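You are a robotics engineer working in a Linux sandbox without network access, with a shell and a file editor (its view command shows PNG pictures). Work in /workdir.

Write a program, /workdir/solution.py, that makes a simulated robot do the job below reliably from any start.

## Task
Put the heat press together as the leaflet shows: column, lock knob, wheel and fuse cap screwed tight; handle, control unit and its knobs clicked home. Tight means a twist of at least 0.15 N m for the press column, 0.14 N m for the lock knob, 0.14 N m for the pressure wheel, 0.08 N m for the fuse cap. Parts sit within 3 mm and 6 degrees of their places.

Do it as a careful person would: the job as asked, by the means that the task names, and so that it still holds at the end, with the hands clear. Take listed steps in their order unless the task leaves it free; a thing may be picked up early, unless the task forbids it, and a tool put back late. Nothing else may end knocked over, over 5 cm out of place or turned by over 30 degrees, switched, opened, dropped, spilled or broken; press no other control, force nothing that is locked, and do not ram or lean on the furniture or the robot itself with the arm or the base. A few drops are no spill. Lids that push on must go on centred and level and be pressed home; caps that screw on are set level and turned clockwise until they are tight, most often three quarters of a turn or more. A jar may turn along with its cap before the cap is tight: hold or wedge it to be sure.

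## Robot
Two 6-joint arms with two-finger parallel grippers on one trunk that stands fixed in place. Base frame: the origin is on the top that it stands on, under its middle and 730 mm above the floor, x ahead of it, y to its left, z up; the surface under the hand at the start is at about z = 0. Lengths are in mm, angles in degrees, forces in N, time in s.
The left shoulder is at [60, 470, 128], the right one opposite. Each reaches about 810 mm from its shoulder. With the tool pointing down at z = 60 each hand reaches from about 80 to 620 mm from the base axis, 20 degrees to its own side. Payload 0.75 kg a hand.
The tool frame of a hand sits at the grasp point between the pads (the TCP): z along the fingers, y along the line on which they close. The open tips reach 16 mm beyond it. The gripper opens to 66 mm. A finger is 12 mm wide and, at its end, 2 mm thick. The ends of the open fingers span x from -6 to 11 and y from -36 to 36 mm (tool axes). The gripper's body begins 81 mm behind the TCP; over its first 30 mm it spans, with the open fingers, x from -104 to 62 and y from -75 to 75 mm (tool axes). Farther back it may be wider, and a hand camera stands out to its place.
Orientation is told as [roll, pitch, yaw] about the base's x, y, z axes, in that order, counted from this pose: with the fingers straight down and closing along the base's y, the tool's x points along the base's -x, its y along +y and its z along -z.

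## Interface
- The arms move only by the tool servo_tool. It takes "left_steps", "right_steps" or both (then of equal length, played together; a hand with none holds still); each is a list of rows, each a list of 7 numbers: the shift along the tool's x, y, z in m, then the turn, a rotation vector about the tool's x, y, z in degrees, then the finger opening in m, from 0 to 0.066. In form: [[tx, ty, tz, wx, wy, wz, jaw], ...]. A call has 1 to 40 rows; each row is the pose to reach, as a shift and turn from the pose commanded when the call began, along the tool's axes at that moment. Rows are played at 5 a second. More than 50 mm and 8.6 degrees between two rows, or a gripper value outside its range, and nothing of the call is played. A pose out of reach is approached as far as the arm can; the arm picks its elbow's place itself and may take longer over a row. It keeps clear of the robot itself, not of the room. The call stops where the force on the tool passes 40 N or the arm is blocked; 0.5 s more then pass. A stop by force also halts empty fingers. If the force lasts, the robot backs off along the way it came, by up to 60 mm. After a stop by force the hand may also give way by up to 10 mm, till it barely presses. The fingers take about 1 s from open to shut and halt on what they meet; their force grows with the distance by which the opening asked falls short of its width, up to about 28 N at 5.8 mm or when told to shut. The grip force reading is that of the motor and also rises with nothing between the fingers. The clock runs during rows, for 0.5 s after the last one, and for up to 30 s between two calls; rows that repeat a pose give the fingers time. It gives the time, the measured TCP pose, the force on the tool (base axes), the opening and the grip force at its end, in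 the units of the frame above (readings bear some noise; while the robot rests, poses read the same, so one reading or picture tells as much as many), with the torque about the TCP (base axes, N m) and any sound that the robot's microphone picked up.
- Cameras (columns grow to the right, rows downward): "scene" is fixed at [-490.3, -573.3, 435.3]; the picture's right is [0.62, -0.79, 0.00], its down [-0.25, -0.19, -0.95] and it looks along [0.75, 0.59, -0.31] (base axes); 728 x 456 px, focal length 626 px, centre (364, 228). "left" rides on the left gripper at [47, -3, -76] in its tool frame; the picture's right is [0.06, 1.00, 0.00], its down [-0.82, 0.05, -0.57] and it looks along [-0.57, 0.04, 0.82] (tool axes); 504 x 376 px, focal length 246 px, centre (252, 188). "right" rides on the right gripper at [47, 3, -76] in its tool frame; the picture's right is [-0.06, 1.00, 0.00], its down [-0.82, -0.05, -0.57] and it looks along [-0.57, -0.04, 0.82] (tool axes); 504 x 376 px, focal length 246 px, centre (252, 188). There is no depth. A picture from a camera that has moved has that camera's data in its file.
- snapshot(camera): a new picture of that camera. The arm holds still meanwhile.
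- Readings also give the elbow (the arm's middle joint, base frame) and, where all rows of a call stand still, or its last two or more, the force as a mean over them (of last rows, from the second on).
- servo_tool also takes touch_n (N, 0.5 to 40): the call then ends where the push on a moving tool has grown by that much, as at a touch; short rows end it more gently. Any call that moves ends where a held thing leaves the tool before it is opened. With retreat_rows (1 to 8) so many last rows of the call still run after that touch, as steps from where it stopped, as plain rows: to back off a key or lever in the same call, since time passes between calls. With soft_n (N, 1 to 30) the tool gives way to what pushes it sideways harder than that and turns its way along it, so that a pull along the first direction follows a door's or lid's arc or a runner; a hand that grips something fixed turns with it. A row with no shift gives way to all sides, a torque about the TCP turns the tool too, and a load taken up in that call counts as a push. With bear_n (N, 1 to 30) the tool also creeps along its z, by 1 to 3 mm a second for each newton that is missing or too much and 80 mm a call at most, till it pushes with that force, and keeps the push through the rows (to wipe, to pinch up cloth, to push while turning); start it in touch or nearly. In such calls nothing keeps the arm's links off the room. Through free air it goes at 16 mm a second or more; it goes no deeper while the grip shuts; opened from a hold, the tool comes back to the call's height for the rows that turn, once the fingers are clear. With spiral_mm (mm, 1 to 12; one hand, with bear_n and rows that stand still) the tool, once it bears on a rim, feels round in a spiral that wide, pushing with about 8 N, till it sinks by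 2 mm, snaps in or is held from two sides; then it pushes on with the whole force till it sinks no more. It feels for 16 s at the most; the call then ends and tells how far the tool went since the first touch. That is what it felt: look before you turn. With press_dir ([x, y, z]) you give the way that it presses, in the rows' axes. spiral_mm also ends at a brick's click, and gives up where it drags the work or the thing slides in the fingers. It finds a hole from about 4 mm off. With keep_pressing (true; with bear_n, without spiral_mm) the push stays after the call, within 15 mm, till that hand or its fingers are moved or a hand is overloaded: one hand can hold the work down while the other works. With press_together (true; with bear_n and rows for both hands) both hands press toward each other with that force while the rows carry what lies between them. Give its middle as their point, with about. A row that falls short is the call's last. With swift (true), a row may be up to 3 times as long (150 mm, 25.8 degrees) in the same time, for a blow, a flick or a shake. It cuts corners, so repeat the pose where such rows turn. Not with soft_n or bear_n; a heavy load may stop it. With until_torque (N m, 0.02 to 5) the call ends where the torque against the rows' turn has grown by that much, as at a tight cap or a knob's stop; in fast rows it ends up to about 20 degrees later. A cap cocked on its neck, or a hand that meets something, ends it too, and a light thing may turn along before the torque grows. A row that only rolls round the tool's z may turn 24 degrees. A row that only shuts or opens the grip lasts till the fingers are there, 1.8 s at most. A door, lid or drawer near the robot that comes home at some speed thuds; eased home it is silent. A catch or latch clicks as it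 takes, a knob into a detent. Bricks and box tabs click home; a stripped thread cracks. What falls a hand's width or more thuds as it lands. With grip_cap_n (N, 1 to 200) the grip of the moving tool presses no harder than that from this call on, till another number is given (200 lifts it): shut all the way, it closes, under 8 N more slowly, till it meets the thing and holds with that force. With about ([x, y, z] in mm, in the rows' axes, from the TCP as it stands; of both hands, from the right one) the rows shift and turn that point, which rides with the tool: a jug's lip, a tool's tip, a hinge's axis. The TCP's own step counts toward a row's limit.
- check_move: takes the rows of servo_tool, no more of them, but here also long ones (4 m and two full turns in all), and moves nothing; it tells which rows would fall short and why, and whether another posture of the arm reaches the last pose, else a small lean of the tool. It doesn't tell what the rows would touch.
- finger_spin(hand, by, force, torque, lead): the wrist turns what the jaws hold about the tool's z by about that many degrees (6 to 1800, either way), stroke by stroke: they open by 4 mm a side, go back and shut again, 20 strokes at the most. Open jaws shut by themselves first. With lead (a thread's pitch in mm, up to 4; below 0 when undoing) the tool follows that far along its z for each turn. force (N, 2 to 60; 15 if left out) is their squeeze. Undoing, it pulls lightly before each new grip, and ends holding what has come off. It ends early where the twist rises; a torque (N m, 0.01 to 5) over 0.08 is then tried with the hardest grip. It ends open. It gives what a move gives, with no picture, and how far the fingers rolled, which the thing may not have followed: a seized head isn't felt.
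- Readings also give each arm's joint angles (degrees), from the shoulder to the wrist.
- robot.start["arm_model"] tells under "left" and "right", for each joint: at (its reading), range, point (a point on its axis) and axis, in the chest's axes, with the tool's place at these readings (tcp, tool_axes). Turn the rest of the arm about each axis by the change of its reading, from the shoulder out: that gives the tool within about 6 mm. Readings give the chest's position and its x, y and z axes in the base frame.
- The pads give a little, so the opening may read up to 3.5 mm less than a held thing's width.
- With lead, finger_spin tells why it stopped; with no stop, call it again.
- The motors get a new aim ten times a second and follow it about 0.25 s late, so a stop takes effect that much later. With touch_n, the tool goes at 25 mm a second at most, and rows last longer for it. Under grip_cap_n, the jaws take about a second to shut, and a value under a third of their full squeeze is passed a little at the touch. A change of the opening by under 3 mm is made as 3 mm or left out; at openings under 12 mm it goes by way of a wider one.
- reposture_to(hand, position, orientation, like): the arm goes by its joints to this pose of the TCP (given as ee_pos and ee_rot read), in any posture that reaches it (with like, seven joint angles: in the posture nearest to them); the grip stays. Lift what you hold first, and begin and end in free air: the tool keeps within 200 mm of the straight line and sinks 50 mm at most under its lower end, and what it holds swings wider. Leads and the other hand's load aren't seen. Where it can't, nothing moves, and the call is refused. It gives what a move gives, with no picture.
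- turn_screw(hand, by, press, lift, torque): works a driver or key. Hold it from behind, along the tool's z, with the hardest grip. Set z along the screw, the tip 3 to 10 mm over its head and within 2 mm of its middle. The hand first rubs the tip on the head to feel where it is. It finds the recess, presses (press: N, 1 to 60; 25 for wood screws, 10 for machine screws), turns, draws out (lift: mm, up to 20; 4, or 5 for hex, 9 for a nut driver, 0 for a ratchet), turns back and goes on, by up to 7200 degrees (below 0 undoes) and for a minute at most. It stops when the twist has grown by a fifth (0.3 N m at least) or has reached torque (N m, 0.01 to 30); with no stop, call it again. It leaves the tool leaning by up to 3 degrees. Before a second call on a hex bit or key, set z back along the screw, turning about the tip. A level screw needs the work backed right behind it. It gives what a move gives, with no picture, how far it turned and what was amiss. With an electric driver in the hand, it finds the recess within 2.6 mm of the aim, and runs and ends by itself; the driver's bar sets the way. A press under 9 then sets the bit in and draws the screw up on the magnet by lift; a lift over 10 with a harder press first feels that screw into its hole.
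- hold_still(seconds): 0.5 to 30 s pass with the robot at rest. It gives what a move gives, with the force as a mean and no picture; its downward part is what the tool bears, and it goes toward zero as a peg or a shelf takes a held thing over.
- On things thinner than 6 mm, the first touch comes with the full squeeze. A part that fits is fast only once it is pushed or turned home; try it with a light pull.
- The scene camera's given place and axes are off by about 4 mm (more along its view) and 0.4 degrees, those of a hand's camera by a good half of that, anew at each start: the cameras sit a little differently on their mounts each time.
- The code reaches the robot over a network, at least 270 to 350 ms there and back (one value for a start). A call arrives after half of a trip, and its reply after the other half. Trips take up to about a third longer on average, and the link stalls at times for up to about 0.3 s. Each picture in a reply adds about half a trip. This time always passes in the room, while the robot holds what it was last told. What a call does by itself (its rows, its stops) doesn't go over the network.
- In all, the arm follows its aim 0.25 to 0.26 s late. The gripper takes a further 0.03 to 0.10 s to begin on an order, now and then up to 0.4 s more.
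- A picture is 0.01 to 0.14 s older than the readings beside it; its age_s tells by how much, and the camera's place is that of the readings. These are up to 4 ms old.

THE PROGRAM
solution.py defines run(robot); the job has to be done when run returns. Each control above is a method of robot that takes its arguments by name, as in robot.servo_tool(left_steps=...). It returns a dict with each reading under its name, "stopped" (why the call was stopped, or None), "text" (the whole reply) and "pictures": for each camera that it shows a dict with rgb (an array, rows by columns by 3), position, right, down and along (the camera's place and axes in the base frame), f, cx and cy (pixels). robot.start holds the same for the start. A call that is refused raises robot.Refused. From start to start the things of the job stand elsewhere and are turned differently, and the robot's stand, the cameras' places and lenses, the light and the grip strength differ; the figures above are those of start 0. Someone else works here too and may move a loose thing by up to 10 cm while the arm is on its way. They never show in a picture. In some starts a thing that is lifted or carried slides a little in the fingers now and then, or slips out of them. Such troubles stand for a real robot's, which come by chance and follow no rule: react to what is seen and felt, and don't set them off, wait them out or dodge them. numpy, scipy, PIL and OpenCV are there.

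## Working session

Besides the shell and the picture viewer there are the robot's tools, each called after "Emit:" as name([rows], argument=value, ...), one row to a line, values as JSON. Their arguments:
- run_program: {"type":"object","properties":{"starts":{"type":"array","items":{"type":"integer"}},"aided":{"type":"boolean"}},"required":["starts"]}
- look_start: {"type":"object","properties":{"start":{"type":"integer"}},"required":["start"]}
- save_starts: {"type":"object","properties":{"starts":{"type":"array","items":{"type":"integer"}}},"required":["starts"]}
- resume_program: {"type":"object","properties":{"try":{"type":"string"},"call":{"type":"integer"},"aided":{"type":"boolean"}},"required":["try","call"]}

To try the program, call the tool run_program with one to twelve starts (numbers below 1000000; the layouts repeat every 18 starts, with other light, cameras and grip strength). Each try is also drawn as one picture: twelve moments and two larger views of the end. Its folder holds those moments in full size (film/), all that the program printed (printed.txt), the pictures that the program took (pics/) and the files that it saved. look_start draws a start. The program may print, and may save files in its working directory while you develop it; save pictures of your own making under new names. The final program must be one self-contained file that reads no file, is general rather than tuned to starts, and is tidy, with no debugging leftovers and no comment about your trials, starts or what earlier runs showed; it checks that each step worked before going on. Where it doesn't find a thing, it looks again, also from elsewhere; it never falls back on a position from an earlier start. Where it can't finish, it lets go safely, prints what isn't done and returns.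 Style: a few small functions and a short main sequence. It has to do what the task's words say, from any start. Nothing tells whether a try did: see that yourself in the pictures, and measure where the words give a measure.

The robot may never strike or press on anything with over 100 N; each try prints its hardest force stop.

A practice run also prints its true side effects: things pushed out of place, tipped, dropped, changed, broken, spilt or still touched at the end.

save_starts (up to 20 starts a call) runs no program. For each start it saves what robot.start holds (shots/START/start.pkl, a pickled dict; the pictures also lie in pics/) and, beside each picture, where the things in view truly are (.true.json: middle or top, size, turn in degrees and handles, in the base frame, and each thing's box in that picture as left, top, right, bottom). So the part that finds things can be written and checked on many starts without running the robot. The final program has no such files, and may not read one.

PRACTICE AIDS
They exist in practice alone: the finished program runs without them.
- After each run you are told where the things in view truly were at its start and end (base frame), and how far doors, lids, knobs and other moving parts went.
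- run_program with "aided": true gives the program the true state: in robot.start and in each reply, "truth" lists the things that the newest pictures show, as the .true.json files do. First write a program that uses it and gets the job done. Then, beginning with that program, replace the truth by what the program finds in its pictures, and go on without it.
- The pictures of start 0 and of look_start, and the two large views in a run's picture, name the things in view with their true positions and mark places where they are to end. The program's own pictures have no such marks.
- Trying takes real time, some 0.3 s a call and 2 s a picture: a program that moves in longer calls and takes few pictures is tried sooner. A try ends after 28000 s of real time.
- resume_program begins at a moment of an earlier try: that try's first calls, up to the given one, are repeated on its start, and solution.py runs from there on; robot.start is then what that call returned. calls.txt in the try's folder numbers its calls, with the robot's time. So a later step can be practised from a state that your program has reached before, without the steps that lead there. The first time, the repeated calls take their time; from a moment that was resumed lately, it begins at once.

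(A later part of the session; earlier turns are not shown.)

Emit:
run_program(starts=[57,58,60,61,64,66,67,69,81,88], aided=false)

```text
start 57: the program ran to its end; ended at 1958 s after 966 calls; force stops 0; side effects: none; picture: runs/046_start57/film.png
truly, at the start (base frame, mm): heat press base middle [333.0, 125.0, 25.0], turned -86.0 degrees; lower platen middle [161.0, 318.0, 10.0], turned 100.0 degrees; silicone pad middle [311.0, 505.0, 11.0], turned -89.0 degrees; heater head middle [396.0, 507.0, 54.0], turned -89.0 degrees; coil spring middle [230.0, 344.0, 18.0], turned -138.0 degrees; spacer tube middle [290.0, 406.0, 45.0], turned 146.0 degrees; press arm middle [471.0, 484.0, 18.0], turned 1.0 degrees; fuse middle [385.0, -235.0, 21.0], turned -90.0 degrees; press column middle [464.0, 364.0, 73.0], turned -89.0 degrees; lock knob middle [70.0, -248.0, 12.0], turned 123.0 degrees; pressure wheel middle [264.0, -217.0, 17.0], turned 56.0 degrees; handle rod middle [460.0, -235.0, 48.0], turned -90.0 degrees; handle grip middle [61.0, -74.0, 13.0], turned -139.0 degrees; control unit middle [425.0, -75.0, 34.0], turned -90.0 degrees; heat knob middle [315.0, -70.0, 13.0], turned -90.0 degrees; time knob middle [457.0, -310.0, 8.0], turned -97.0 degrees
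truly, at the end (base frame, mm): heat press base middle [333.0, 125.0, 25.0], turned -86.0 degrees; lower platen middle [286.0, 161.0, 50.0], turned 94.0 degrees; silicone pad middle [286.0, 160.0, 62.0], turned 94.0 degrees; heater head middle [285.0, 160.0, 117.0], turned -86.0 degrees; coil spring middle [285.0, 159.0, 111.0], turned -89.0 degrees; spacer tube middle [395.0, 169.0, 85.0], turned 120.0 degrees; press arm middle [474.0, 426.0, 30.0], turned -13.0 degrees; press column middle [395.0, 169.0, 99.0], turned -116.0 degrees; lock knob middle [70.0, -248.0, 12.0], turned 123.0 degrees; pressure wheel middle [263.0, -218.0, 17.0], turned 55.0 degrees; handle rod middle [459.0, -237.0, 48.0], turned -90.0 degrees; handle grip middle [61.0, -74.0, 13.0], turned -139.0 degrees; control unit middle [329.0, 46.0, 42.0], turned -86.0 degrees; heat knob middle [293.0, 44.0, 68.0], turned -118.0 degrees; time knob middle [331.0, 47.0, 68.0], turned -135.0 degrees; fuse cap middle [367.0, 49.0, 66.0], turned 93.0 degrees

start 58: the program ran to its end; ended at 2985 s after 1425 calls; force stops 2, the hardest at 42 N; side effects: none; picture: runs/046_start58/film.png
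truly, at the start (base frame, mm): heat press base middle [366.0, 93.0, 25.0], turned -172.0 degrees; lower platen middle [235.0, 441.0, 15.0], turned -90.0 degrees; silicone pad middle [315.0, 341.0, 11.0], turned 94.0 degrees; heater head middle [365.0, 480.0, 54.0], turned 3.0 degrees; coil spring middle [122.0, 289.0, 13.0], turned -40.0 degrees; spacer tube middle [145.0, 310.0, 17.0], turned -118.0 degrees; press arm middle [478.0, 417.0, 18.0], turned 0.0 degrees; fuse middle [385.0, -285.0, 21.0], turned -90.0 degrees; press column middle [474.0, 297.0, 73.0], turned -90.0 degrees; lock knob middle [135.0, -127.0, 12.0], turned -63.0 degrees; pressure wheel middle [104.0, -323.0, 12.0], turned 87.0 degrees; handle rod middle [460.0, -285.0, 48.0], turned -90.0 degrees; handle grip middle [136.0, -46.0, 13.0], turned -157.0 degrees; control unit middle [425.0, -125.0, 34.0], turned -90.0 degrees; heat knob middle [292.0, -114.0, 13.0], turned -11.0 degrees; time knob middle [302.0, -365.0, 8.0], turned 99.0 degrees
truly, at the end (base frame, mm): heat press base middle [366.0, 93.0, 25.0], turned -172.0 degrees; lower platen middle [399.0, 143.0, 50.0], turned -171.0 degrees; silicone pad middle [399.0, 142.0, 62.0], turned -171.0 degrees; heater head middle [401.0, 143.0, 117.0], turned 7.0 degrees; coil spring middle [401.0, 143.0, 111.0], turned 42.0 degrees; spacer tube middle [415.0, 34.0, 85.0], turned -107.0 degrees; press arm middle [408.0, 88.0, 137.0], turned -173.0 degrees; press column middle [415.0, 34.0, 99.0], turned -129.0 degrees; lock knob middle [415.0, 34.0, 162.0], turned 1.0 degrees; pressure wheel middle [401.0, 143.0, 162.0], turned 138.0 degrees; handle rod middle [408.0, 88.0, 175.0], turned 175.0 degrees; handle grip middle [408.0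, 88.0, 220.0], turned 175.0 degrees; control unit middle [288.0, 92.0, 42.0], turned -172.0 degrees; heat knob middle [283.0, 127.0, 68.0], turned -3.0 degrees; time knob middle [288.0, 90.0, 68.0], turned 150.0 degrees; fuse cap middle [293.0, 54.0, 66.0], turned -50.0 degrees

start 60: the program ran to its end; ended at 2484 s after 1125 calls; force stops 1, the hardest at 40 N; side effects: none; picture: runs/046_start60/film.png
truly, at the start (base frame, mm): heat press base middle [330.0, 112.0, 25.0], turned -96.0 degrees; lower platen middle [265.0, 425.0, 15.0], turned 15.0 degrees; silicone pad middle [320.0, 335.0, 11.0], turned -4.0 degrees; heater head middle [400.0, 442.0, 54.0], turned -90.0 degrees; coil spring middle [50.0, 328.0, 13.0], turned 47.0 degrees; spacer tube middle [109.0, 264.0, 40.0], turned 29.0 degrees; press arm middle [475.0, 417.0, 18.0], turned 0.0 degrees; fuse middle [385.0, -285.0, 21.0], turned -90.0 degrees; press column middle [465.0, 298.0, 73.0], turned -90.0 degrees; lock knob middle [52.0, -92.0, 12.0], turned -155.0 degrees; pressure wheel middle [264.0, -93.0, 17.0], turned 34.0 degrees; handle grip middle [124.0, -290.0, 13.0], turned -98.0 degrees; control unit middle [425.0, -125.0, 34.0], turned -90.0 degrees; heat knob middle [331.0, -108.0, 13.0], turned 50.0 degrees; time knob middle [369.0, -180.0, 13.0], turned -19.0 degrees; fuse cap middle [488.0, -369.0, 7.0], turned -140.0 degrees
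truly, at the end (base frame, mm): heat press base middle [330.0, 112.0, 25.0], turned -96.0 degrees; lower platen middle [290.0, 157.0, 50.0], turned -96.0 degrees; heater head middle [290.0, 156.0, 117.0], turned -97.0 degrees; spacer tube middle [399.0, 144.0, 85.0], turned 67.0 degrees; press arm middle [345.0, 150.0, 137.0], turned -96.0 degrees; lock knob middle [399.0, 145.0, 162.0], turned 107.0 degrees; pressure wheel middle [290.0, 156.0, 162.0], turned 73.0 degrees; handle rod middle [344.0, 150.0, 175.0], turned -170.0 degrees; handle grip middle [344.0, 150.0, 220.0], turned -113.0 degrees; control unit middle [312.0, 36.0, 42.0], turned -96.0 degrees; heat knob middle [276.0, 40.0, 68.0], turned -17.0 degrees; time knob middle [314.0, 36.0, 68.0], turned 3.0 degrees; fuse cap middle [349.0, 31.0, 66.0], turned -133.0 degrees; platen tray middle [350.0, 390.0, 10.0], turned -90.0 degrees; control tray middle [350.0, -200.0, 13.0], turned -90.0 degrees

start 61: the program ran to its end; ended at 2914 s after 1254 calls; force stops 1, the hardest at 40 N; side effects: none; picture: runs/046_start61/film.png
truly, at the start (base frame, mm): heat press base middle [316.0, 32.0, 25.0], turned -166.0 degrees; lower platen middle [232.0, 392.0, 15.0], turned -90.0 degrees; silicone pad middle [315.0, 392.0, 11.0], turned -90.0 degrees; heater head middle [400.0, 392.0, 54.0], turned -90.0 degrees; coil spring middle [309.0, 279.0, 18.0], turned 153.0 degrees; spacer tube middle [58.0, 282.0, 40.0], turned 2.0 degrees; press arm middle [475.0, 367.0, 18.0], turned 0.0 degrees; fuse middle [385.0, -335.0, 21.0], turned -90.0 degrees; press column middle [465.0, 248.0, 73.0], turned -90.0 degrees; lock knob middle [112.0, -114.0, 12.0], turned -2.0 degrees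; pressure wheel middle [83.0, -247.0, 12.0], turned 125.0 degrees; handle grip middle [231.0, -272.0, 18.0], turned -41.0 degrees; control unit middle [425.0, -175.0, 34.0], turned -90.0 degrees; heat knob middle [315.0, -170.0, 13.0], turned -90.0 degrees; time knob middle [330.0, -235.0, 13.0], turned -139.0 degrees; fuse cap middle [482.0, -284.0, 12.0], turned -120.0 degrees
truly, at the end (base frame, mm): heat press base middle [316.0, 32.0, 25.0], turned -166.0 degrees; lower platen middle [344.0, 86.0, 50.0], turned 14.0 degrees; silicone pad middle [345.0, 86.0, 62.0], turned 15.0 degrees; heater head middle [344.0, 85.0, 117.0], turned -167.0 degrees; coil spring middle [344.0, 84.0, 111.0], turned 149.0 degrees; spacer tube middle [371.0, -21.0, 85.0], turned -118.0 degrees; press arm middle [357.0, 32.0, 137.0], turned -166.0 degrees; lock knob middle [371.0, -21.0, 162.0], turned -33.0 degrees; pressure wheel middle [344.0, 85.0, 162.0], turned -74.0 degrees; handle rod middle [357.0, 32.0, 175.0], turned -45.0 degrees; handle grip middle [357.0, 33.0, 220.0], turned -99.0 degrees; control unit middle [239.0, 23.0, 42.0], turned -166.0 degrees; heat knob middle [230.0, 58.0, 68.0], turned -82.0 degrees; time knob middle [239.0, 21.0, 68.0], turned -110.0 degrees; fuse cap middle [248.0, -14.0, 66.0], turned -44.0 degrees; platen tray middle [350.0, 340.0, 10.0], turned -90.0 degrees

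start 64: the program ran to its end; ended at 3119 s after 1763 calls; force stops 1, the hardest at 40 N; side effects: none; picture: runs/046_start64/film.png
truly, at the start (base frame, mm): heat press base middle [366.0, 57.0, 25.0], turned 99.0 degrees; lower platen middle [232.0, 392.0, 15.0], turned -90.0 degrees; silicone pad middle [315.0, 392.0, 11.0], turned -90.0 degrees; heater head middle [400.0, 392.0, 54.0], turned -90.0 degrees; coil spring middle [313.0, 309.0, 18.0], turned 6.0 degrees; spacer tube middle [284.0, 248.0, 45.0], turned 10.0 degrees; press arm middle [475.0, 367.0, 18.0], turned 0.0 degrees; fuse middle [376.0, -327.0, 21.0], turned -90.0 degrees; press column middle [465.0, 248.0, 73.0], turned -90.0 degrees; lock knob middle [80.0, -140.0, 12.0], turned -31.0 degrees; handle rod middle [451.0, -327.0, 48.0], turned -90.0 degrees; handle grip middle [218.0, -245.0, 18.0], turned 8.0 degrees; control unit middle [415.0, -167.0, 34.0], turned -90.0 degrees; heat knob middle [304.0, -163.0, 13.0], turned -90.0 degrees; time knob middle [235.0, -416.0, 8.0], turned -163.0 degrees; fuse cap middle [302.0, -322.0, 12.0], turned 128.0 degrees
truly, at the end (base frame, mm): heat press base middle [366.0, 57.0, 25.0], turned 99.0 degrees; lower platen middle [417.0, 25.0, 50.0], turned 100.0 degrees; silicone pad middle [416.0, 25.0, 62.0], turned 100.0 degrees; heater head middle [416.0, 25.0, 117.0], turned 98.0 degrees; coil spring middle [417.0, 25.0, 111.0], turned -14.0 degrees; spacer tube middle [308.0, 7.0, 85.0], turned 3.0 degrees; press arm middle [362.0, 16.0, 137.0], turned 99.0 degrees; press column middle [308.0, 7.0, 99.0], turned -127.0 degrees; lock knob middle [308.0, 7.0, 162.0], turned -69.0 degrees; pressure wheel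 middle [416.0, 25.0, 162.0], turned 146.0 degrees; handle rod middle [362.0, 16.0, 175.0], turned -51.0 degrees; handle grip middle [362.0, 16.0, 220.0], turned 147.0 degrees; control unit middle [364.0, 136.0, 42.0], turned 99.0 degrees; heat knob middle [399.0, 141.0, 68.0], turned -47.0 degrees; time knob middle [362.0, 135.0, 68.0], turned -79.0 degrees; fuse cap middle [326.0, 130.0, 66.0], turned -58.0 degrees

start 66: the program ran to its end; ended at 2866 s after 1313 calls; force stops 1, the hardest at 40 N; side effects: none; picture: runs/046_start66/film.png
truly, at the start (base frame, mm): heat press base middle [299.0, 4.0, 25.0], turned 165.0 degrees; lower platen middle [232.0, 342.0, 15.0], turned -90.0 degrees; silicone pad middle [315.0, 342.0, 11.0], turned -90.0 degrees; heater head middle [400.0, 342.0, 54.0], turned -90.0 degrees; coil spring middle [112.0, 215.0, 13.0], turned 47.0 degrees; spacer tube middle [303.0, 214.0, 45.0], turned 42.0 degrees; press arm middle [475.0, 317.0, 18.0], turned 0.0 degrees; fuse middle [385.0, -385.0, 21.0], turned -90.0 degrees; press column middle [465.0, 198.0, 73.0], turned -90.0 degrees; lock knob middle [228.0, -263.0, 17.0], turned -113.0 degrees; handle rod middle [460.0, -385.0, 48.0], turned -90.0 degrees; handle grip middle [238.0, -366.0, 18.0], turned 132.0 degrees; control unit middle [425.0, -225.0, 34.0], turned -90.0 degrees; heat knob middle [315.0, -220.0, 13.0], turned -90.0 degrees; time knob middle [365.0, -345.0, 13.0], turned 63.0 degrees; fuse cap middle [339.0, -284.0, 12.0], turned 1.0 degrees
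truly, at the end (base frame, mm): heat press base middle [299.0, 4.0, 25.0], turned 165.0 degrees; lower platen middle [350.0, 37.0, 50.0], turned -14.0 degrees; silicone pad middle [350.0, 37.0, 62.0], turned -14.0 degrees; heater head middle [351.0, 37.0, 117.0], turned 165.0 degrees; coil spring middle [350.0, 36.0, 111.0], turned -70.0 degrees; spacer tube middle [322.0, -69.0, 85.0], turned 41.0 degrees; press arm middle [336.0, -16.0, 137.0], turned 165.0 degrees; lock knob middle [321.0, -70.0, 162.0], turned -82.0 degrees; pressure wheel middle [351.0, 37.0, 162.0], turned 89.0 degrees; handle rod middle [336.0, -16.0, 175.0], turned -45.0 degrees; handle grip middle [336.0, -16.0, 220.0], turned -142.0 degrees; control unit middle [227.0, 33.0, 42.0], turned 165.0 degrees; heat knob middle [236.0, 68.0, 68.0], turned -61.0 degrees; time knob middle [226.0, 31.0, 68.0], turned 61.0 degrees; fuse cap middle [217.0, -3.0, 66.0], turned 46.0 degrees; control tray middle [350.0, -300.0, 13.0], turned -90.0 degrees

start 67: the program ran to its end; ended at 3064 s after 1703 calls; force stops 2, the hardest at 40 N; side effects: none; picture: runs/046_start67/film.png
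truly, at the start (base frame, mm): heat press base middle [348.0, 66.0, 25.0], turned -8.0 degrees; lower platen middle [227.0, 407.0, 15.0], turned -91.0 degrees; silicone pad middle [310.0, 406.0, 11.0], turned -91.0 degrees; heater head middle [395.0, 404.0, 54.0], turned -91.0 degrees; coil spring middle [48.0, 232.0, 13.0], turned 5.0 degrees; spacer tube middle [317.0, 312.0, 45.0], turned -168.0 degrees; press arm middle [470.0, 377.0, 18.0], turned -1.0 degrees; fuse middle [385.0, -335.0, 21.0], turned -90.0 degrees; press column middle [457.0, 259.0, 73.0], turned -91.0 degrees; lock knob middle [59.0, -129.0, 12.0], turned -115.0 degrees; pressure wheel middle [83.0, -280.0, 12.0], turned -80.0 degrees; handle rod middle [460.0, -335.0, 48.0], turned -90.0 degrees; handle grip middle [255.0, -177.0, 18.0], turned -145.0 degrees; control unit middle [425.0, -175.0, 34.0], turned -90.0 degrees; heat knob middle [322.0, -150.0, 13.0], turned 5.0 degrees; time knob middle [334.0, -295.0, 13.0], turned 119.0 degrees
truly, at the end (base frame, mm): heat press base middle [348.0, 66.0, 25.0], turned -8.0 degrees; lower platen middle [302.0, 27.0, 50.0], turned -8.0 degrees; silicone pad middle [302.0, 26.0, 62.0], turned -8.0 degrees; heater head middle [303.0, 27.0, 117.0], turned 171.0 degrees; coil spring middle [303.0, 26.0, 111.0], turned 74.0 degrees; spacer tube middle [317.0, 135.0, 85.0], turned 154.0 degrees; press arm middle [310.0, 81.0, 137.0], turned -8.0 degrees; lock knob middle [318.0, 136.0, 162.0], turned 126.0 degrees; pressure wheel middle [303.0, 27.0, 162.0], turned 138.0 degrees; handle rod middle [310.0, 81.0, 175.0], turned -37.0 degrees; handle grip middle [310.0, 81.0, 220.0], turned -105.0 degrees; control unit middle [423.0, 44.0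, 42.0], turned -8.0 degrees; heat knob middle [418.0, 9.0, 68.0], turned 35.0 degrees; time knob middle [424.0, 46.0, 68.0], turned -8.0 degrees; fuse cap middle [429.0, 82.0, 66.0], turned -127.0 degrees; platen tray middle [344.0, 353.0, 10.0], turned -91.0 degrees

start 69: the program ran to its end; ended at 2845 s after 1313 calls; force stops 0; side effects: none; picture: runs/046_start69/film.png
truly, at the start (base frame, mm): heat press base middle [351.0, -70.0, 25.0], turned -86.0 degrees; lower platen middle [28.0, 206.0, 10.0], turned 65.0 degrees; silicone pad middle [315.0, 292.0, 11.0], turned -90.0 degrees; heater head middle [400.0, 292.0, 54.0], turned -90.0 degrees; coil spring middle [237.0, 319.0, 18.0], turned 13.0 degrees; spacer tube middle [298.0, 174.0, 45.0], turned -33.0 degrees; press arm middle [475.0, 267.0, 18.0], turned 0.0 degrees; fuse middle [385.0, -435.0, 21.0], turned -90.0 degrees; press column middle [465.0, 148.0, 73.0], turned -90.0 degrees; lock knob middle [124.0, -329.0, 12.0], turned 179.0 degrees; pressure wheel middle [12.0, -336.0, 12.0], turned 101.0 degrees; handle rod middle [460.0, -435.0, 48.0], turned -90.0 degrees; handle grip middle [69.0, -224.0, 13.0], turned -168.0 degrees; control unit middle [425.0, -275.0, 34.0], turned -90.0 degrees; heat knob middle [315.0, -270.0, 13.0], turned -90.0 degrees; time knob middle [270.0, -513.0, 8.0], turned 127.0 degrees
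truly, at the end (base frame, mm): heat press base middle [351.0, -70.0, 25.0], turned -86.0 degrees; lower platen middle [303.0, -34.0, 50.0], turned 95.0 degrees; silicone pad middle [303.0, -34.0, 62.0], turned -85.0 degrees; heater head middle [304.0, -34.0, 117.0], turned -86.0 degrees; coil spring middle [303.0, -35.0, 111.0], turned 2.0 degrees; spacer tube middle [413.0, -26.0, 85.0], turned -44.0 degrees; press arm middle [358.0, -30.0, 137.0], turned -86.0 degrees; lock knob middle [413.0, -26.0, 162.0], turned -43.0 degrees; pressure wheel middle [304.0, -34.0, 162.0], turned -136.0 degrees; handle rod middle [358.0, -30.0, 175.0], turned -41.0 degrees; handle grip middle [358.0, -30.0, 220.0], turned -31.0 degrees; control unit middle [347.0, -149.0, 42.0], turned -86.0 degrees; heat knob middle [311.0, -151.0, 68.0], turned -102.0 degrees; time knob middle [349.0, -149.0, 68.0], turned 101.0 degrees; fuse cap middle [385.0, -146.0, 66.0], turned -67.0 degrees; control tray middle [350.0, -350.0, 13.0], turned -90.0 degrees

start 81: the program ran to its end; ended at 2715 s after 1319 calls; force stops 2, the hardest at 40 N; side effects: none; picture: runs/046_start81/film.png
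truly, at the start (base frame, mm): heat press base middle [346.0, 66.0, 25.0], turned -93.0 degrees; lower platen middle [232.0, 392.0, 15.0], turned -90.0 degrees; silicone pad middle [315.0, 392.0, 11.0], turned -90.0 degrees; heater head middle [403.0, 362.0, 54.0], turned -87.0 degrees; coil spring middle [245.0, 300.0, 18.0], turned -143.0 degrees; spacer tube middle [130.0, 322.0, 40.0], turned 145.0 degrees; press arm middle [475.0, 367.0, 18.0], turned 0.0 degrees; fuse middle [385.0, -335.0, 21.0], turned -90.0 degrees; press column middle [465.0, 248.0, 73.0], turned -90.0 degrees; lock knob middle [270.0, -229.0, 17.0], turned 8.0 degrees; pressure wheel middle [121.0, -140.0, 12.0], turned -79.0 degrees; handle rod middle [460.0, -335.0, 48.0], turned -90.0 degrees; handle grip middle [132.0, -354.0, 13.0], turned -116.0 degrees; control unit middle [425.0, -175.0, 34.0], turned -90.0 degrees; heat knob middle [474.0, -86.0, 8.0], turned -93.0 degrees; time knob middle [318.0, -281.0, 13.0], turned 56.0 degrees
truly, at the end (base frame, mm): heat press base middle [346.0, 66.0, 25.0], turned -93.0 degrees; lower platen middle [303.0, 108.0, 50.0], turned -93.0 degrees; heater head middle [302.0, 109.0, 117.0], turned -94.0 degrees; spacer tube middle [413.0, 103.0, 85.0], turned -33.0 degrees; press arm middle [358.0, 106.0, 137.0], turned -93.0 degrees; lock knob middle [413.0, 103.0, 162.0], turned 20.0 degrees; pressure wheel middle [302.0, 109.0, 162.0], turned -128.0 degrees; handle rod middle [357.0, 106.0, 175.0], turned 160.0 degrees; handle grip middle [357.0, 106.0, 220.0], turned 168.0 degrees; control unit middle [333.0, -12.0, 42.0], turned -93.0 degrees; heat knob middle [297.0, -10.0, 68.0], turned -171.0 degrees; time knob middle [335.0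, -12.0, 68.0], turned 39.0 degrees; fuse cap middle [371.0, -13.0, 66.0], turned -134.0 degrees; platen tray middle [350.0, 340.0, 10.0], turned -90.0 degrees; control tray middle [349.0, -250.0, 13.0], turned -90.0 degrees

start 88: the program ran to its end; ended at 2465 s after 1129 calls; force stops 1, the hardest at 41 N; side effects: none; picture: runs/046_start88/film.png
truly, at the start (base frame, mm): heat press base middle [281.0, -12.0, 25.0], turned -155.0 degrees; lower platen middle [232.0, 342.0, 15.0], turned -90.0 degrees; silicone pad middle [63.0, 246.0, 6.0], turned -137.0 degrees; heater head middle [355.0, 319.0, 54.0], turned 156.0 degrees; coil spring middle [159.0, 163.0, 13.0], turned -67.0 degrees; spacer tube middle [296.0, 227.0, 45.0], turned 17.0 degrees; press arm middle [475.0, 317.0, 18.0], turned 0.0 degrees; fuse middle [385.0, -385.0, 21.0], turned -90.0 degrees; press column middle [465.0, 198.0, 73.0], turned -90.0 degrees; lock knob middle [68.0, -338.0, 12.0], turned 76.0 degrees; pressure wheel middle [268.0, -414.0, 17.0], turned -57.0 degrees; handle rod middle [460.0, -385.0, 48.0], turned -90.0 degrees; handle grip middle [59.0, -258.0, 13.0], turned -137.0 degrees; control unit middle [425.0, -225.0, 34.0], turned -90.0 degrees; heat knob middle [315.0, -220.0, 13.0], turned -90.0 degrees; time knob middle [358.0, -330.0, 13.0], turned 28.0 degrees
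truly, at the end (base frame, mm): heat press base middle [281.0, -12.0, 25.0], turned -155.0 degrees; lower platen middle [298.0, 45.0, 50.0], turned 25.0 degrees; silicone pad middle [298.0, 45.0, 62.0], turned 25.0 degrees; heater head middle [299.0, 46.0, 117.0], turned -156.0 degrees; coil spring middle [299.0, 46.0, 111.0], turned -27.0 degrees; spacer tube middle [344.0, -54.0, 85.0], turned -1.0 degrees; press arm middle [322.0, -4.0, 137.0], turned -155.0 degrees; lock knob middle [344.0, -55.0, 162.0], turned -162.0 degrees; pressure wheel middle [299.0, 46.0, 162.0], turned -76.0 degrees; handle rod middle [321.0, -4.0, 175.0], turned -51.0 degrees; handle grip middle [321.0, -4.0, 220.0], turned -144.0 degrees; control unit middle [206.0, -35.0, 42.0], turned -155.0 degrees; heat knob middle [191.0, -2.0, 68.0], turned -35.0 degrees; time knob middle [207.0, -37.0, 68.0], turned 82.0 degrees; fuse cap middle [222.0, -70.0, 66.0], turned 0.0 degrees; control tray middle [350.0, -300.0, 13.0], turned -90.0 degrees
```

```bash
cd /workdir; grep -H '!!!!!' runs/046*/out.txt | cut -c1-200; grep -n 'press arm' runs/046_start57/out.txt | head -5
```

```text
runs/046_start57/out.txt:!!!!! TROUBLE 433 the left hand was stopped on its way
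runs/046_start57/out.txt:!!!!! TROUBLE 501 neither hand can take the press arm to its place
runs/046_start57/out.txt:!!!!! TROUBLE 578 the press arm is not where it was
runs/046_start57/out.txt:!!!!! TROUBLE 628 the press arm is not where it was
runs/046_start57/out.txt:!!!!! TROUBLE 679 the press arm is not where it was
runs/046_start57/out.txt:!!!!! GAVE UP press arm
runs/046_start61/out.txt:!!!!! TROUBLE 319 the silicone pad is not where it was
runs/046_start64/out.txt:!!!!! TROUBLE 970 the control unit is not where it was
runs/046_start66/out.txt:!!!!! TROUBLE 350 the fingers missed the coil spring
runs/046_start81/out.txt:!!!!! TROUBLE 1089 the fuse does not go home
45: 49 locate press arm: 0.96 s1.11 q0.86 (470 474) U92 | 0.69 s1.11 q0.62 (470 474) U-88 | 0.21 s0.34 q0.61 (238 48) L2
46: 49 see press arm q0.93 n127 d[-1.3 -0.3 -1.  -0.1  0.  -1.2]
47: 49 see press arm q0.93 n74 d[ 0.3 -0.5 -0.4  0.   0.   0. ]
48: 49 see press arm q0.92 n35 d[ 0.5 -1.2 -1.2  0.  -0.  -0.1]
277: 421 locate press arm: 0.93 s1.28 q0.73 (468 474) U90 | 0.68 s1.28 q0.53 (468 474) U-90 | 0.29 s0.35 q0.83 (470 472) U91
```

View /workdir/runs/046_start57/film.png

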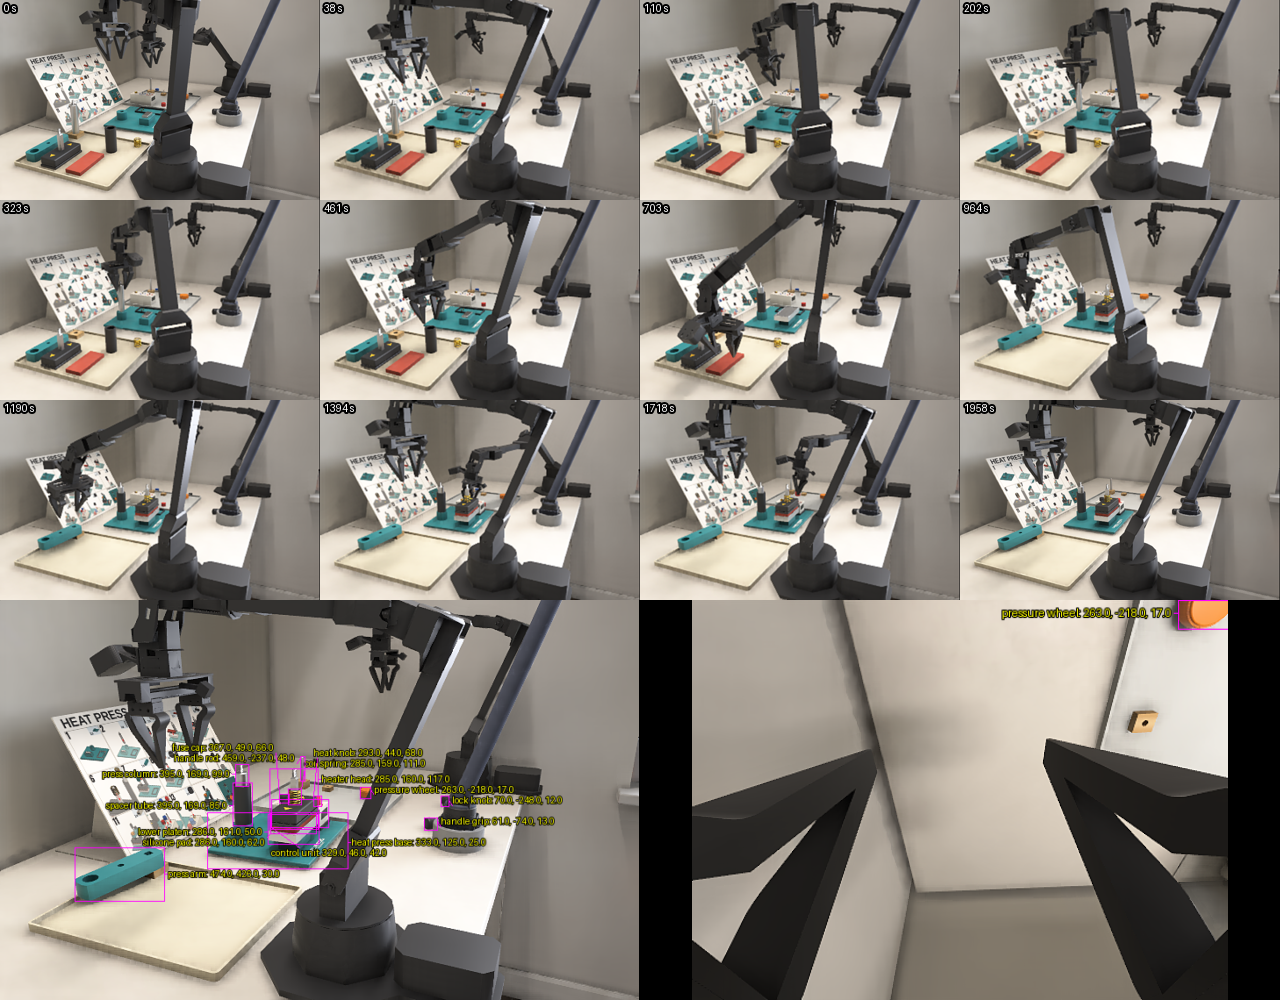

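```bash
cd /workdir; sed -n 277,345p runs/046_start57/out.txt | cut -c1-220; sed -n 420,442p runs/046_start57/calls.txt | cut -c1-260
```

```text
 421 locate press arm: 0.93 s1.28 q0.73 (468 474) U90 | 0.68 s1.28 q0.53 (468 474) U-90 | 0.29 s0.35 q0.83 (470 472) U91
 421 see press arm q0.74 n198 d[ 0.2 -1.5  0.1 -0.2  0.   0.7]
 421 see press arm q0.79 n191 d[-0.5  0.4  0.2  0.  -0.  -0. ]
##### press arm left cost 17 lean 0 True
 423 see press arm q0.97 n210 d[-0.6 -0.2  0.5  0.  -0.   0. ]
 428 see press arm q0.86 n256 d[-0.2  0.2  0.3 -0.   0.1  0. ]
   at grasp [-0.1   0.13  1.12 -0.56  0.02  0.31]
   width 39.8
 431 load press arm q0.92 n234 d[-0.1 -0.   0.2 -0.3  0.1  0.4]
   [432 servo_tool t=963.2] stopped in row 6 (left hand): the held thing left the tool; the commanded pose is now the measured one
!!!!! TROUBLE 433 the left hand was stopped on its way
 440 locate press arm: 0.19 s0.63 q0.30 (468 424) U88 | 0.18 s0.63 q0.29 (468 424) U-92 | 0.09 s0.34 q0.28 (468 414) L-0
 466 locate press arm: 0.61 s0.73 q0.83 (472 422) U80 | 0.43 s0.73 q0.58 (472 422) U-100 | 0.29 s0.36 q0.80 (234 122) L4
 466 see press arm q0.94 n101 d[-4.6 -4.6  4.5  0.  -0.  -1.4]
 466 see press arm q0.24 n158 d[-0.6  5.6  6.2 -0.2  0.1 -1.1]
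 466 see press arm q0.16 n44 d[ 0.3 -0.4 -0.4 -0.  -0.   0. ]
 471 locate press arm: 0.33 s0.79 q0.42 (472 422) U82 | 0.25 s0.79 q0.31 (472 422) U-98 | 0.18 s0.40 q0.45 (462 416) L-14
 471 see press arm q0.46 n135 d[-1.9 -1.3  6.1  0.  -1.2  0. ]
 471 see press arm q0.51 n122 d[ 1.4 -0.1 -0.2  0.  -0.4 -0. ]
!!!!! TROUBLE 501 neither hand can take the press arm to its place
 529 locate press arm: 0.66 s0.77 q0.85 (470 422) U80 | 0.45 s0.77 q0.59 (470 422) U-100 | 0.27 s0.35 q0.77 (234 116) L4
 529 see press arm q0.93 n101 d[-3.  -5.1  4.5  0.  -0.  -1.3]
 529 see press arm q0.33 n159 d[-1.   5.8  6.1 -0.2  0.1 -1.2]
 529 see press arm q0.11 n45 d[ 0.2 -0.2 -0.3 -0.  -0.   0. ]
 534 locate press arm: 0.26 s0.64 q0.40 (468 422) U86 | 0.23 s0.64 q0.36 (468 422) U-94 | 0.16 s0.35 q0.47 (475 419) U79
 534 see press arm q0.48 n199 d[ 1.   3.1  1.3 -0.2 -0.3 -0.3]
 534 see press arm q0.50 n174 d[ 1.  -0.9  2.  -0.3 -0.2  1.5]
##### press arm left cost 386 lean 0 True
 578 see press arm q0.04 n266 d[-0.1  0.4  0.2 -0.  -0.1  0.1]
!!!!! TROUBLE 578 the press arm is not where it was
 585 locate press arm: 0.40 s0.83 q0.48 (470 422) U80 | 0.30 s0.83 q0.36 (470 422) U-100 | 0.21 s0.79 q0.27 (474 442) U78
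 585 see press arm q0.55 n201 d[-1.9 -0.6  2.3 -0.1 -0.1 -1.8]
 585 see press arm q0.37 n181 d[-0.7  1.1  0.9 -0.1 -0.1  0. ]
##### press arm left cost 295 lean 0 True
 628 see press arm q0.40 n276 d[-0.7  0.4  1.6 -0.   0.  -0.6]
!!!!! TROUBLE 628 the press arm is not where it was
 635 locate press arm: 0.46 s0.84 q0.54 (470 422) U80 | 0.29 s0.84 q0.35 (470 422) U-100 | 0.20 s0.35 q0.58 (471 420) U78
 635 see press arm q0.58 n197 d[-1.7 -0.1  2.8 -0.1 -0.1 -2. ]
 635 see press arm q0.52 n181 d[-0.5  0.9  1.  -0.1 -0.1 -0.3]
##### press arm left cost 277 lean 0 True
 679 see press arm q0.48 n276 d[-0.2  0.3  3.2 -0.  -0.3 -0.2]
!!!!! TROUBLE 679 the press arm is not where it was
Traceback (most recent call last):
  File "solution.py", line 1914, in guarded
    try: f(*a); return True
         ~^^^^
  File "solution.py", line 1790, in persist
    return step(scene, *arguments)
  File "solution.py", line 1755, in install
    bring(scene, part)
    ~~~~~^^^^^^^^^^^^^
  File "solution.py", line 1723, in bring
    pick(scene, part, plan)
    ~~~~^^^^^^^^^^^^^^^^^^^
  File "solution.py", line 1269, in pick
    hand.grasp, hand.load = take_hold(scene, part, plan), part
                            ~~~~~~~~~^^^^^^^^^^^^^^^^^^^
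  File "solution.py", line 1248, in take_hold
    raise Trouble(f"the {part.name} is not where it was")
<run_path>.Trouble: the press arm is not where it was

!!!!! GAVE UP press arm
 686 locate control unit: 0.45 s0.47 q0.94 (418 -86) U0 | 0.33 s0.35 q0.94 (419 -86) U-0 | 0.26 s0.47 q0.55 (418 -86) U180
 686 see control unit q0.98 n347 d[ 1.   0.  -0.5  0.3 -0.1 -0.2]
 686 see control unit q0.96 n291 d[-0.3 -0.2 -1.   0.2 -0.2 -0.1]
##### control unit right cost 55 lean 10 True
 688 see control unit q0.94 n392 d[-0.1  0.7 -0.4 -0.1 -0.2 -0.1]
 693 see control unit q0.91 n572 d[-0.4  0.2  0.2  0.  -0.1 -0. ]
   at grasp [ 0.42 -0.05 -0.75  0.14  0.16 -0.04]
420 933.1 s servo_tool
421 933.5 s snapshot
422 945.1 s servo_tool
423 945.5 s snapshot
424 946.8 s reposture_to
425 949.2 s servo_tool
426 952.4 s servo_tool
427 954.5 s servo_tool
428 954.9 s snapshot
429 957.1 s servo_tool
430 959.6 s servo_tool
431 960.0 s snapshot
432 963.2 s servo_tool
433 964.3 s reposture_to
434 966.2 s servo_tool
435 968.9 s servo_tool
436 972.5 s servo_tool
437 975.7 s servo_tool
438 976.1 s snapshot
439 978.6 s servo_tool
440 979.0 s snapshot
441 990.8 s servo_tool
442 991.2 s snapshot
```

```bash
cd /workdir; cat src/g_plan.py
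```

```text
# ---------------------------------------------------------------- keeping clear

BLOCKED = 1000.
GRAZING = 150.
# What it costs to come within so many cells of a thing and so many mm below its top.
MARGINS, DEPTHS, MARGIN_COSTS = (0, 0, 1, 3, 7), np.c_[[13, 0, 0, 0, 0]], np.array([BLOCKED, GRAZING, 30, 5, 1.5])
OWN_SPACE = [(at[:2], 118, 155) for at in SHOULDER.values()] + [(np.zeros(2), 85, 900)]
PARKED = {side: shift(300, at[1], 260) @ TOOL_DOWN for side, at in SHOULDER.items()}


class Relief:
    """How high things stand on each cell of 2 mm, and within a few margins round it."""

    def __init__(self, scene, but=None):
        self.heights = np.zeros((900, 550), np.float32)
        hulls = [apply(frame, solid.corners) for shape, frame in scene.placed(but) for solid in shape]
        for hull in sorted(hulls, key=lambda hull: hull[:, 2].max()):
            outline, top = cv2.convexHull(self.cells(hull)), hull[:, 2].max()
            cv2.fillConvexPoly(self.heights, outline, top)
            if top > 80 and cv2.contourArea(outline) < 25:      # a spike could slip between points
                cv2.polylines(self.heights, [outline], True, top, 3)
        self.layers = np.array([
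            cv2.dilate(self.heights, cv2.getStructuringElement(cv2.MORPH_ELLIPSE, (2 * k + 1,) * 2))
            for k in MARGINS])

    @staticmethod
    def cells(points):
        return np.clip((points[:, :2] + (200, 900)) / 2, 0, (549, 899)).round().astype(np.int32)

    def under(self, points):
        x, y = self.cells(points).T
        return self.heights[y, x]

    def cost(self, points):
        """Nothing for points in the open, BLOCKED and more if any is deep in a thing."""
        x, y = self.cells(points).T
        inside = (self.layers[:, y, x] > points[:, 2] + DEPTHS).sum(1)
        return MARGIN_COSTS @ ((inside > 0) + inside / 20)


def lattice(*axes):
    return np.array(list(product(*axes)), float)


GRIPPER_BODY = np.vstack([
    lattice(np.linspace(-32, 32, 7), np.linspace(-78, 78, 16), (-76, -95, -112)),
    lattice(np.linspace(-110, -40, 8), np.linspace(-28, 28, 6), (-74, -100, -140)),
    lattice(np.linspace(36, 70, 4), np.linspace(-22, 22, 5), (-62, -85, -105)),
    lattice(np.linspace(-38, 38, 5), np.linspace(-38, 38, 5), range(-130, -231, -20))])
FOREARM_BODY = lattice((-28, 28), np.linspace(-28, 28, 4), range(0, 281, 20))
ELBOW_BODY = lattice([-130], (-45, 45), [310])


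@cache
def hand_points(*openings):
    """Points all over the hand, in the tool's frame, with the fingers at each of the openings."""
    x, y, z, opening = lattice(np.linspace(0, 1, 5), (0, .5, 1), (0, .08, .17, .3, .45, .6, .8, 1), openings).T
    blade = np.c_[-3 - 23 * z + x * (14 + 38 * z), opening / 2 + 7 * z + y * (2 + 28 * z), 15 - 78 * z]
    return np.vstack([blade, blade * (1, -1, 1), GRIPPER_BODY])


def arm_points(hand, q, points):
    """Where points of the hand, and the links behind it, are in a posture."""
    frames = hand.frames(q)
    return np.vstack([apply(frames[-1], points), apply(frames[2], FOREARM_BODY), apply(frames[1], ELBOW_BODY)])


def crowding(points, margin=0):
    """How far points reach into the space that the robot may keep free round its feet and its mast."""
    return max(((radius + margin - norm(points[:, :2] - at, axis=1)) * (points[:, 2] < height)).max(initial=0)
               for at, radius, height in OWN_SPACE)


def raised(hand, q, height):
    """The posture with the hand so much higher, and drawn in if the arm is too short for that."""
    frames = joint_frames(hand.side, q)
    wrist = frames[4, :3, 3] - SHOULDER[hand.side]
    top = min(wrist[2] + height, max(wrist[2], 520))
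    share = min(np.sqrt(max(585, norm(wrist)) ** 2 - top ** 2) / norm(wrist[:2]), 1)
    return np.clip(joint_angles(hand.side, pose(np.r_[share * wrist[:2], top] - wrist) @ frames[-1]), *JOINT_RANGE)


def swing(scene, hand, tool):
    """Swings the hand to a pose, raised and turned into the open on the way as far as things call for."""
    relief, goal, points = Relief(scene), hand.posture(tool), hand_points(max(hand.width, hand.jaw))
    if hand.load:
        points = np.vstack([points, apply(hand.grasp, hand.load.cloud)])

    def risk(start, end):
        swept = [arm_points(hand, q, points) for q in hand.between(start, end, 15)]
        return sum(relief.cost(each) + .05 * relief.cost(each - 15 * UP) + crowding(each) for each in swept)

    def ways_out(q):
        for height in (0, 30, 70, 120, 190, 280):
            top = raised(hand, q, height)
            turned = np.r_[np.clip(top[0], 10, 60), top[1:]]
            yield (cost := risk(q, top) + height / 50), [q, top]
            if turned[0] != top[0]:
                yield cost + risk(top, turned) + 2, [q, top, turned]
            if cost > GRAZING and height > 30:
                low, aslant = raised(hand, q, 30), (top + turned) / 2
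                yield risk(q, low) + risk(low, aslant) + height / 50, [q, low, aslant]

    routes = [(up + down, out, back) for (up, out), (down, back) in product(ways_out(hand.q), ways_out(goal))]
    least = np.inf
    for cost, out, back in sorted(routes, key=lambda route: route[0]):
        if cost < least and cost + (crossing := risk(out[-1], back[-1])) < least:
            least, danger, stops = cost + crossing, crossing, out + back[::-1]
    if least > 100: P("   travel risk", least, danger)  #D
    if danger > BLOCKED or not within_range(goal):
        hand.shunned += [hand.q, goal]
        raise Trouble(f"the {hand.side} hand has no free way")
    scene.loosen(hand, np.diag(DRIFT_SIGMAS ** 2))
    if hand.follow([q for leg in zip(stops, stops[1:]) for q in hand.between(*leg)] or [goal]):
        hand.shunned.append(goal)
        raise Trouble(f"the {hand.side} hand was stopped on its way")


def park(scene, hand):
    if norm((hand.tool - PARKED[hand.side])[:3, 3]) > 50:
        swing(scene, hand, PARKED[hand.side])


def travel(scene, hand, tool):
    """Takes one hand to a pose, once the other is out of its way."""
    park(scene, hand.other)
    swing(scene, hand, tool)


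# ---------------------------------------------------------------- choosing grasps and views

DETOUR_COST = 70.
SIGHT_LINE = rotation((0, -17, 0))[:, 2]


@dataclass(order=True)
class Plan:
    """A hand, a part's pose in its tool frame, and the part's poses where it is taken and left."""
    cost: float
    hand: Hand = field(compare=False)
    grasp: np.ndarray = field(compare=False)
    source: np.ndarray = field(compare=False)
    goal: np.ndarray = field(compare=False, default=None)
    checks: tuple = field(compare=False, default=())        # what the robot has yet to agree to


def best_of(plans):
    """The cheapest plan that the robot agrees to."""
    usable = sorted(plan for plan in plans if plan.cost < BLOCKED)
    return next((plan for plan in usable if all(check() for check in plan.checks)), Plan(np.inf, None, None, None))


def grasps(part, leans):
    """A part's poses in the frame of a tool that leans from its axis, each with what speaks against it."""
    sides = (0, 90) if part is HEAD else (0, 180) if part.turns == 1 else (0,)
    offsets = (0, -25, 25) if part.long and part is not HEAD else (0,)
    middle = 25 * (part is ARM)     # held far from the column, the arm tips and jams on it
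    for offset, side, lean in product(offsets, sides, leans):
        height = part.top[2] / 2 if part in KNOBS and abs(lean) > 120 else part.hold + 2 * abs(np.sin(lean * RAD))
        tool = shift(middle + offset, 0, height) @ turn(z=side) @ turn(y=-lean) @ TOOL_DOWN @ pose(-PAD_POINT)
        yield inverse(tool), 6 * abs(offset)


def headroom(part, frame):
    """How far the hand must rise from its grip to be clear of a part."""
    return apply(frame, part.corners)[:, 2].max() - apply(frame, part.hold * UP)[2] + 25


def stance_cost(hand, relief, tool, points, rise):
    """How awkward it is for the hand to come down to a pose from so far above it."""
    if tool[2, 2] > .1 or abs(tool[2, 1]) > .45 or not comfortable(low := hand.posture(tool)):
        return np.inf
    high = hand.posture(shift(z=rise) @ tool)
    if not comfortable(high) or np.abs(high - low).max() > 60:
        return np.inf
    body = np.vstack([arm_points(hand, low, points), arm_points(hand, high, points[:0])])
    by_mast = low[0] > 70 and relief.cost(arm_points(hand, raised(hand, low, 180), points)) > GRAZING
    setbacks = by_mast + sum(np.abs(high - q).max() < 25 for q in hand.shunned)
    return (relief.cost(body) + crowding(body) / 3 + angle_between(tool[:3, 2], -UP) / 2 + 50 * setbacks
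            + 100 * abs(tool[2, 1]) + abs(low[3]) / 8 + abs(low[5]) / 30 + max(55 - high[2], 0) / 2)


def stances(scene, relief, part, frame, rise=0, cants=(0,)):
    """For each hand and grasp, the best few ways round to handle a part at this pose."""
    rise = max(rise, headroom(part, frame))
    spins = [spin @ shift(z=part.hold) @ turn(x=cant) @ shift(z=-part.hold) for spin in part.spins for cant in cants]
    endwise = [(pose(PAD_POINT) @ turn(x=x) @ pose(-part.top / 2), 60) for x in (90, -90) if part.size.max() < 50]

    def allowed(hand, tool, opening):
        nearest = min((at - tool[:2, 3] for at, _, _ in OWN_SPACE), key=norm)
        tools = [shift(*5 * unit(nearest), z) @ tool for z in (rise, rise / 2, -3)]
        return not crowding(apply(tool, hand_points(66)), 15) or hand.allows(tools, opening)

    def stance(hand, grasp, drawback, spun):
        tool, opening = spun @ inverse(grasp), part.opening(grasp)
        cost = stance_cost(hand, relief, tool, hand_points(opening, part.span(grasp) + 4), rise) + drawback
        return Plan(cost, hand, grasp, spun, checks=(cache(partial(allowed, hand, tool, opening)),))

    return [sorted(stance(hand, *each, frame @ spin) for spin in spins)[:4]
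            for hand in scene.hands for each in (*grasps(part, range(-140, 141, 10)), *endwise)]


def link(takes, leaves, care):
    """The best move between two poses, from their stances; care weighs the second one."""
    return best_of(Plan(take.cost + care * leave.cost, take.hand, take.grasp, take.source, leave.source,
                        take.checks + leave.checks)
                   for ways in zip(takes, leaves) for take, leave in product(*ways))


def attitudes(part):
    """The ways in which a part may rest on a level surface, upright first."""
    sides = [turn(y=90)] if part.turns > 4 else [turn(x=90), turn(x=-90)][:3 - part.turns]
    lying = [side @ pose(-part.top / 2) for side in sides]
    return [np.eye(4)] + [shift(z=-apply(each, part.corners)[:, 2].min()) @ each for each in lying]


def resting_places(relief, part, frame):
    """Free level places for a part, upright or lying as it does, that are nearest to both arms."""
    spots = sorted(lattice(range(100, 480, 15), range(-270, 271, 15), [0]),
                   key=lambda spot: max(norm(spot - at) for at in SHOULDER.values()) + max(170 - norm(spot), 0))
    rests = [(np.eye(4), yaw) for yaw in range(0, 360 // part.turns, 30)]
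    if frame[2, 2] < .5:
        lying = max(attitudes(part), key=lambda attitude: attitude[2, :3] @ frame[2, :3])
        rests += [(lying, yaw) for yaw in range(0, 360, 60)]
    for attitude, yaw in rests:
        reaches, taken = np.ptp(apply(attitude, part.corners), axis=0)[:2] / 2 + 12, []
        footprint = lattice(*(np.linspace(-reach, reach, int(reach)) for reach in reaches), [0])
        for spot in spots:
            if len(taken) < 4 and all(norm(spot - other) > 70 for other in taken):
                ground = relief.under(apply(pose(spot) @ turn(z=yaw), footprint))
                if np.ptp(ground) < 1 and ground[0] < 15:
                    taken.append(spot)
                    yield pose(spot + ground[0] * UP) @ turn(z=yaw) @ attitude


def plan_move(scene, part):
    """The next move of a part, and whether that ends at its seat rather than at a change of grip."""
    relief = Relief(scene, but=part)
    takes = stances(scene, relief, part, scene.poses[part], cants=(0, -7, 7) if part is PLATEN else (0,))
    fits = stances(scene, relief, part, shift(z=part.rest) @ scene.seat(part), part.entry - part.rest + 18)
    best = direct = link(takes, fits, 2)
    if direct.cost > DETOUR_COST + 40:
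        for place in resting_places(relief, part, scene.poses[part]):
            rests = stances(scene, relief, part, place)
            detour = link(takes, rests, 1)
            detour.cost += link(rests, fits, 2).cost + DETOUR_COST
            best = min(best, detour)
    if best.cost > BLOCKED:
        del scene.poses[part]       # it may have been mistaken
        raise Trouble(f"neither hand can take the {part.name} to its place")
    return best, best is direct


def plan_strokes(scene, part):
    """The hand, grasp and run of headings that allow the longest clockwise stroke on a part."""
    plans, relief, axis = [], Relief(scene, but=part), pose(scene.seat(part)[:3, 3])
    for hand, (grasp, _) in product(scene.hands, grasps(part, range(0, 50, 10))):
        points = hand_points(part.opening(grasp))
        headings = heading(axis[:3, 3] - SHOULDER[hand.side]) + np.arange(161, -162, -7)
        for free, run in groupby(headings, lambda angle: GRAZING > stance_cost(
                hand, relief, axis @ turn(z=angle) @ inverse(grasp), points, headroom(part, axis))):
            run = list(run)
            plans.append((free * len(run) / (20 + angle_between(grasp[:3, 2], -UP)), hand, grasp, run))
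    merit, *plan = max(plans, key=lambda plan: plan[0])
    if not merit:
        raise Trouble(f"neither hand can turn the {part.name}")
    return plan


def plan_press(scene, part):
    """The hand and the pose in which its closed fingertips stand best on top of a part."""
    relief, points = Relief(scene, but=part), hand_points(0)
    spot = (20, 18 * (CAP in scene.fitted), 47) if part is UNIT else part.top
    top = pose(apply(scene.seat(part), spot))
    tools = [top @ turn(z=angle) @ turn(y=-lean) @ TOOL_DOWN @ pose(-FINGERTIP)
             for angle, lean in product(range(0, 360, 15), range(0, 60, 10))]
    plan = min(Plan(stance_cost(hand, relief, tool, points, part.rest + 25), hand, None, tool)
               for hand, tool in product(scene.hands, tools))
    if plan.cost > BLOCKED:
        raise Trouble(f"neither hand can press the {part.name}")
    return plan.hand, plan.source


def facing(hand, target, distance, lean, spin, roll=0):
    """The tool's pose in which its camera has the target in view, in front of the fingers."""
    return (pose(target) @ turn(z=heading(target - SHOULDER[hand.side])) @ turn(y=-lean) @ turn(x=roll)
            @ turn(z=spin) @ TOOL_DOWN @ pose(-hand.mount[:3, 3] - distance * SIGHT_LINE))


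def viewpoints(scene, target, distance):
    """Stances from which a hand's camera sees the target from different sides, the handiest first."""
    plans, relief, points = [], Relief(scene), hand_points(66)
    for hand, lean, spin, roll in product(scene.hands, (-40, -20, 0, 20, 40, 55), range(-150, 151, 30), (0, 20)):
        tool = facing(hand, target, distance, lean, spin, roll * SIGN[hand.side])
        sunk = apply(tool, points) - 15 * UP
        cost = stance_cost(hand, relief, tool, points, 0) + relief.cost(sunk) + 10 * crowding(sunk) + roll
        plans.append(Plan(cost + np.abs(hand.posture(tool) - hand.q).sum() / 12, hand, None, tool))
    used = []
    for plan in sorted(plans):
        along = plan.source[:3, :3] @ SIGHT_LINE
        if plan.cost < GRAZING + 30 and all(angle_between(along, other) > 20 for other in used):
            used.append(along)
            yield plan.hand, plan.source
```

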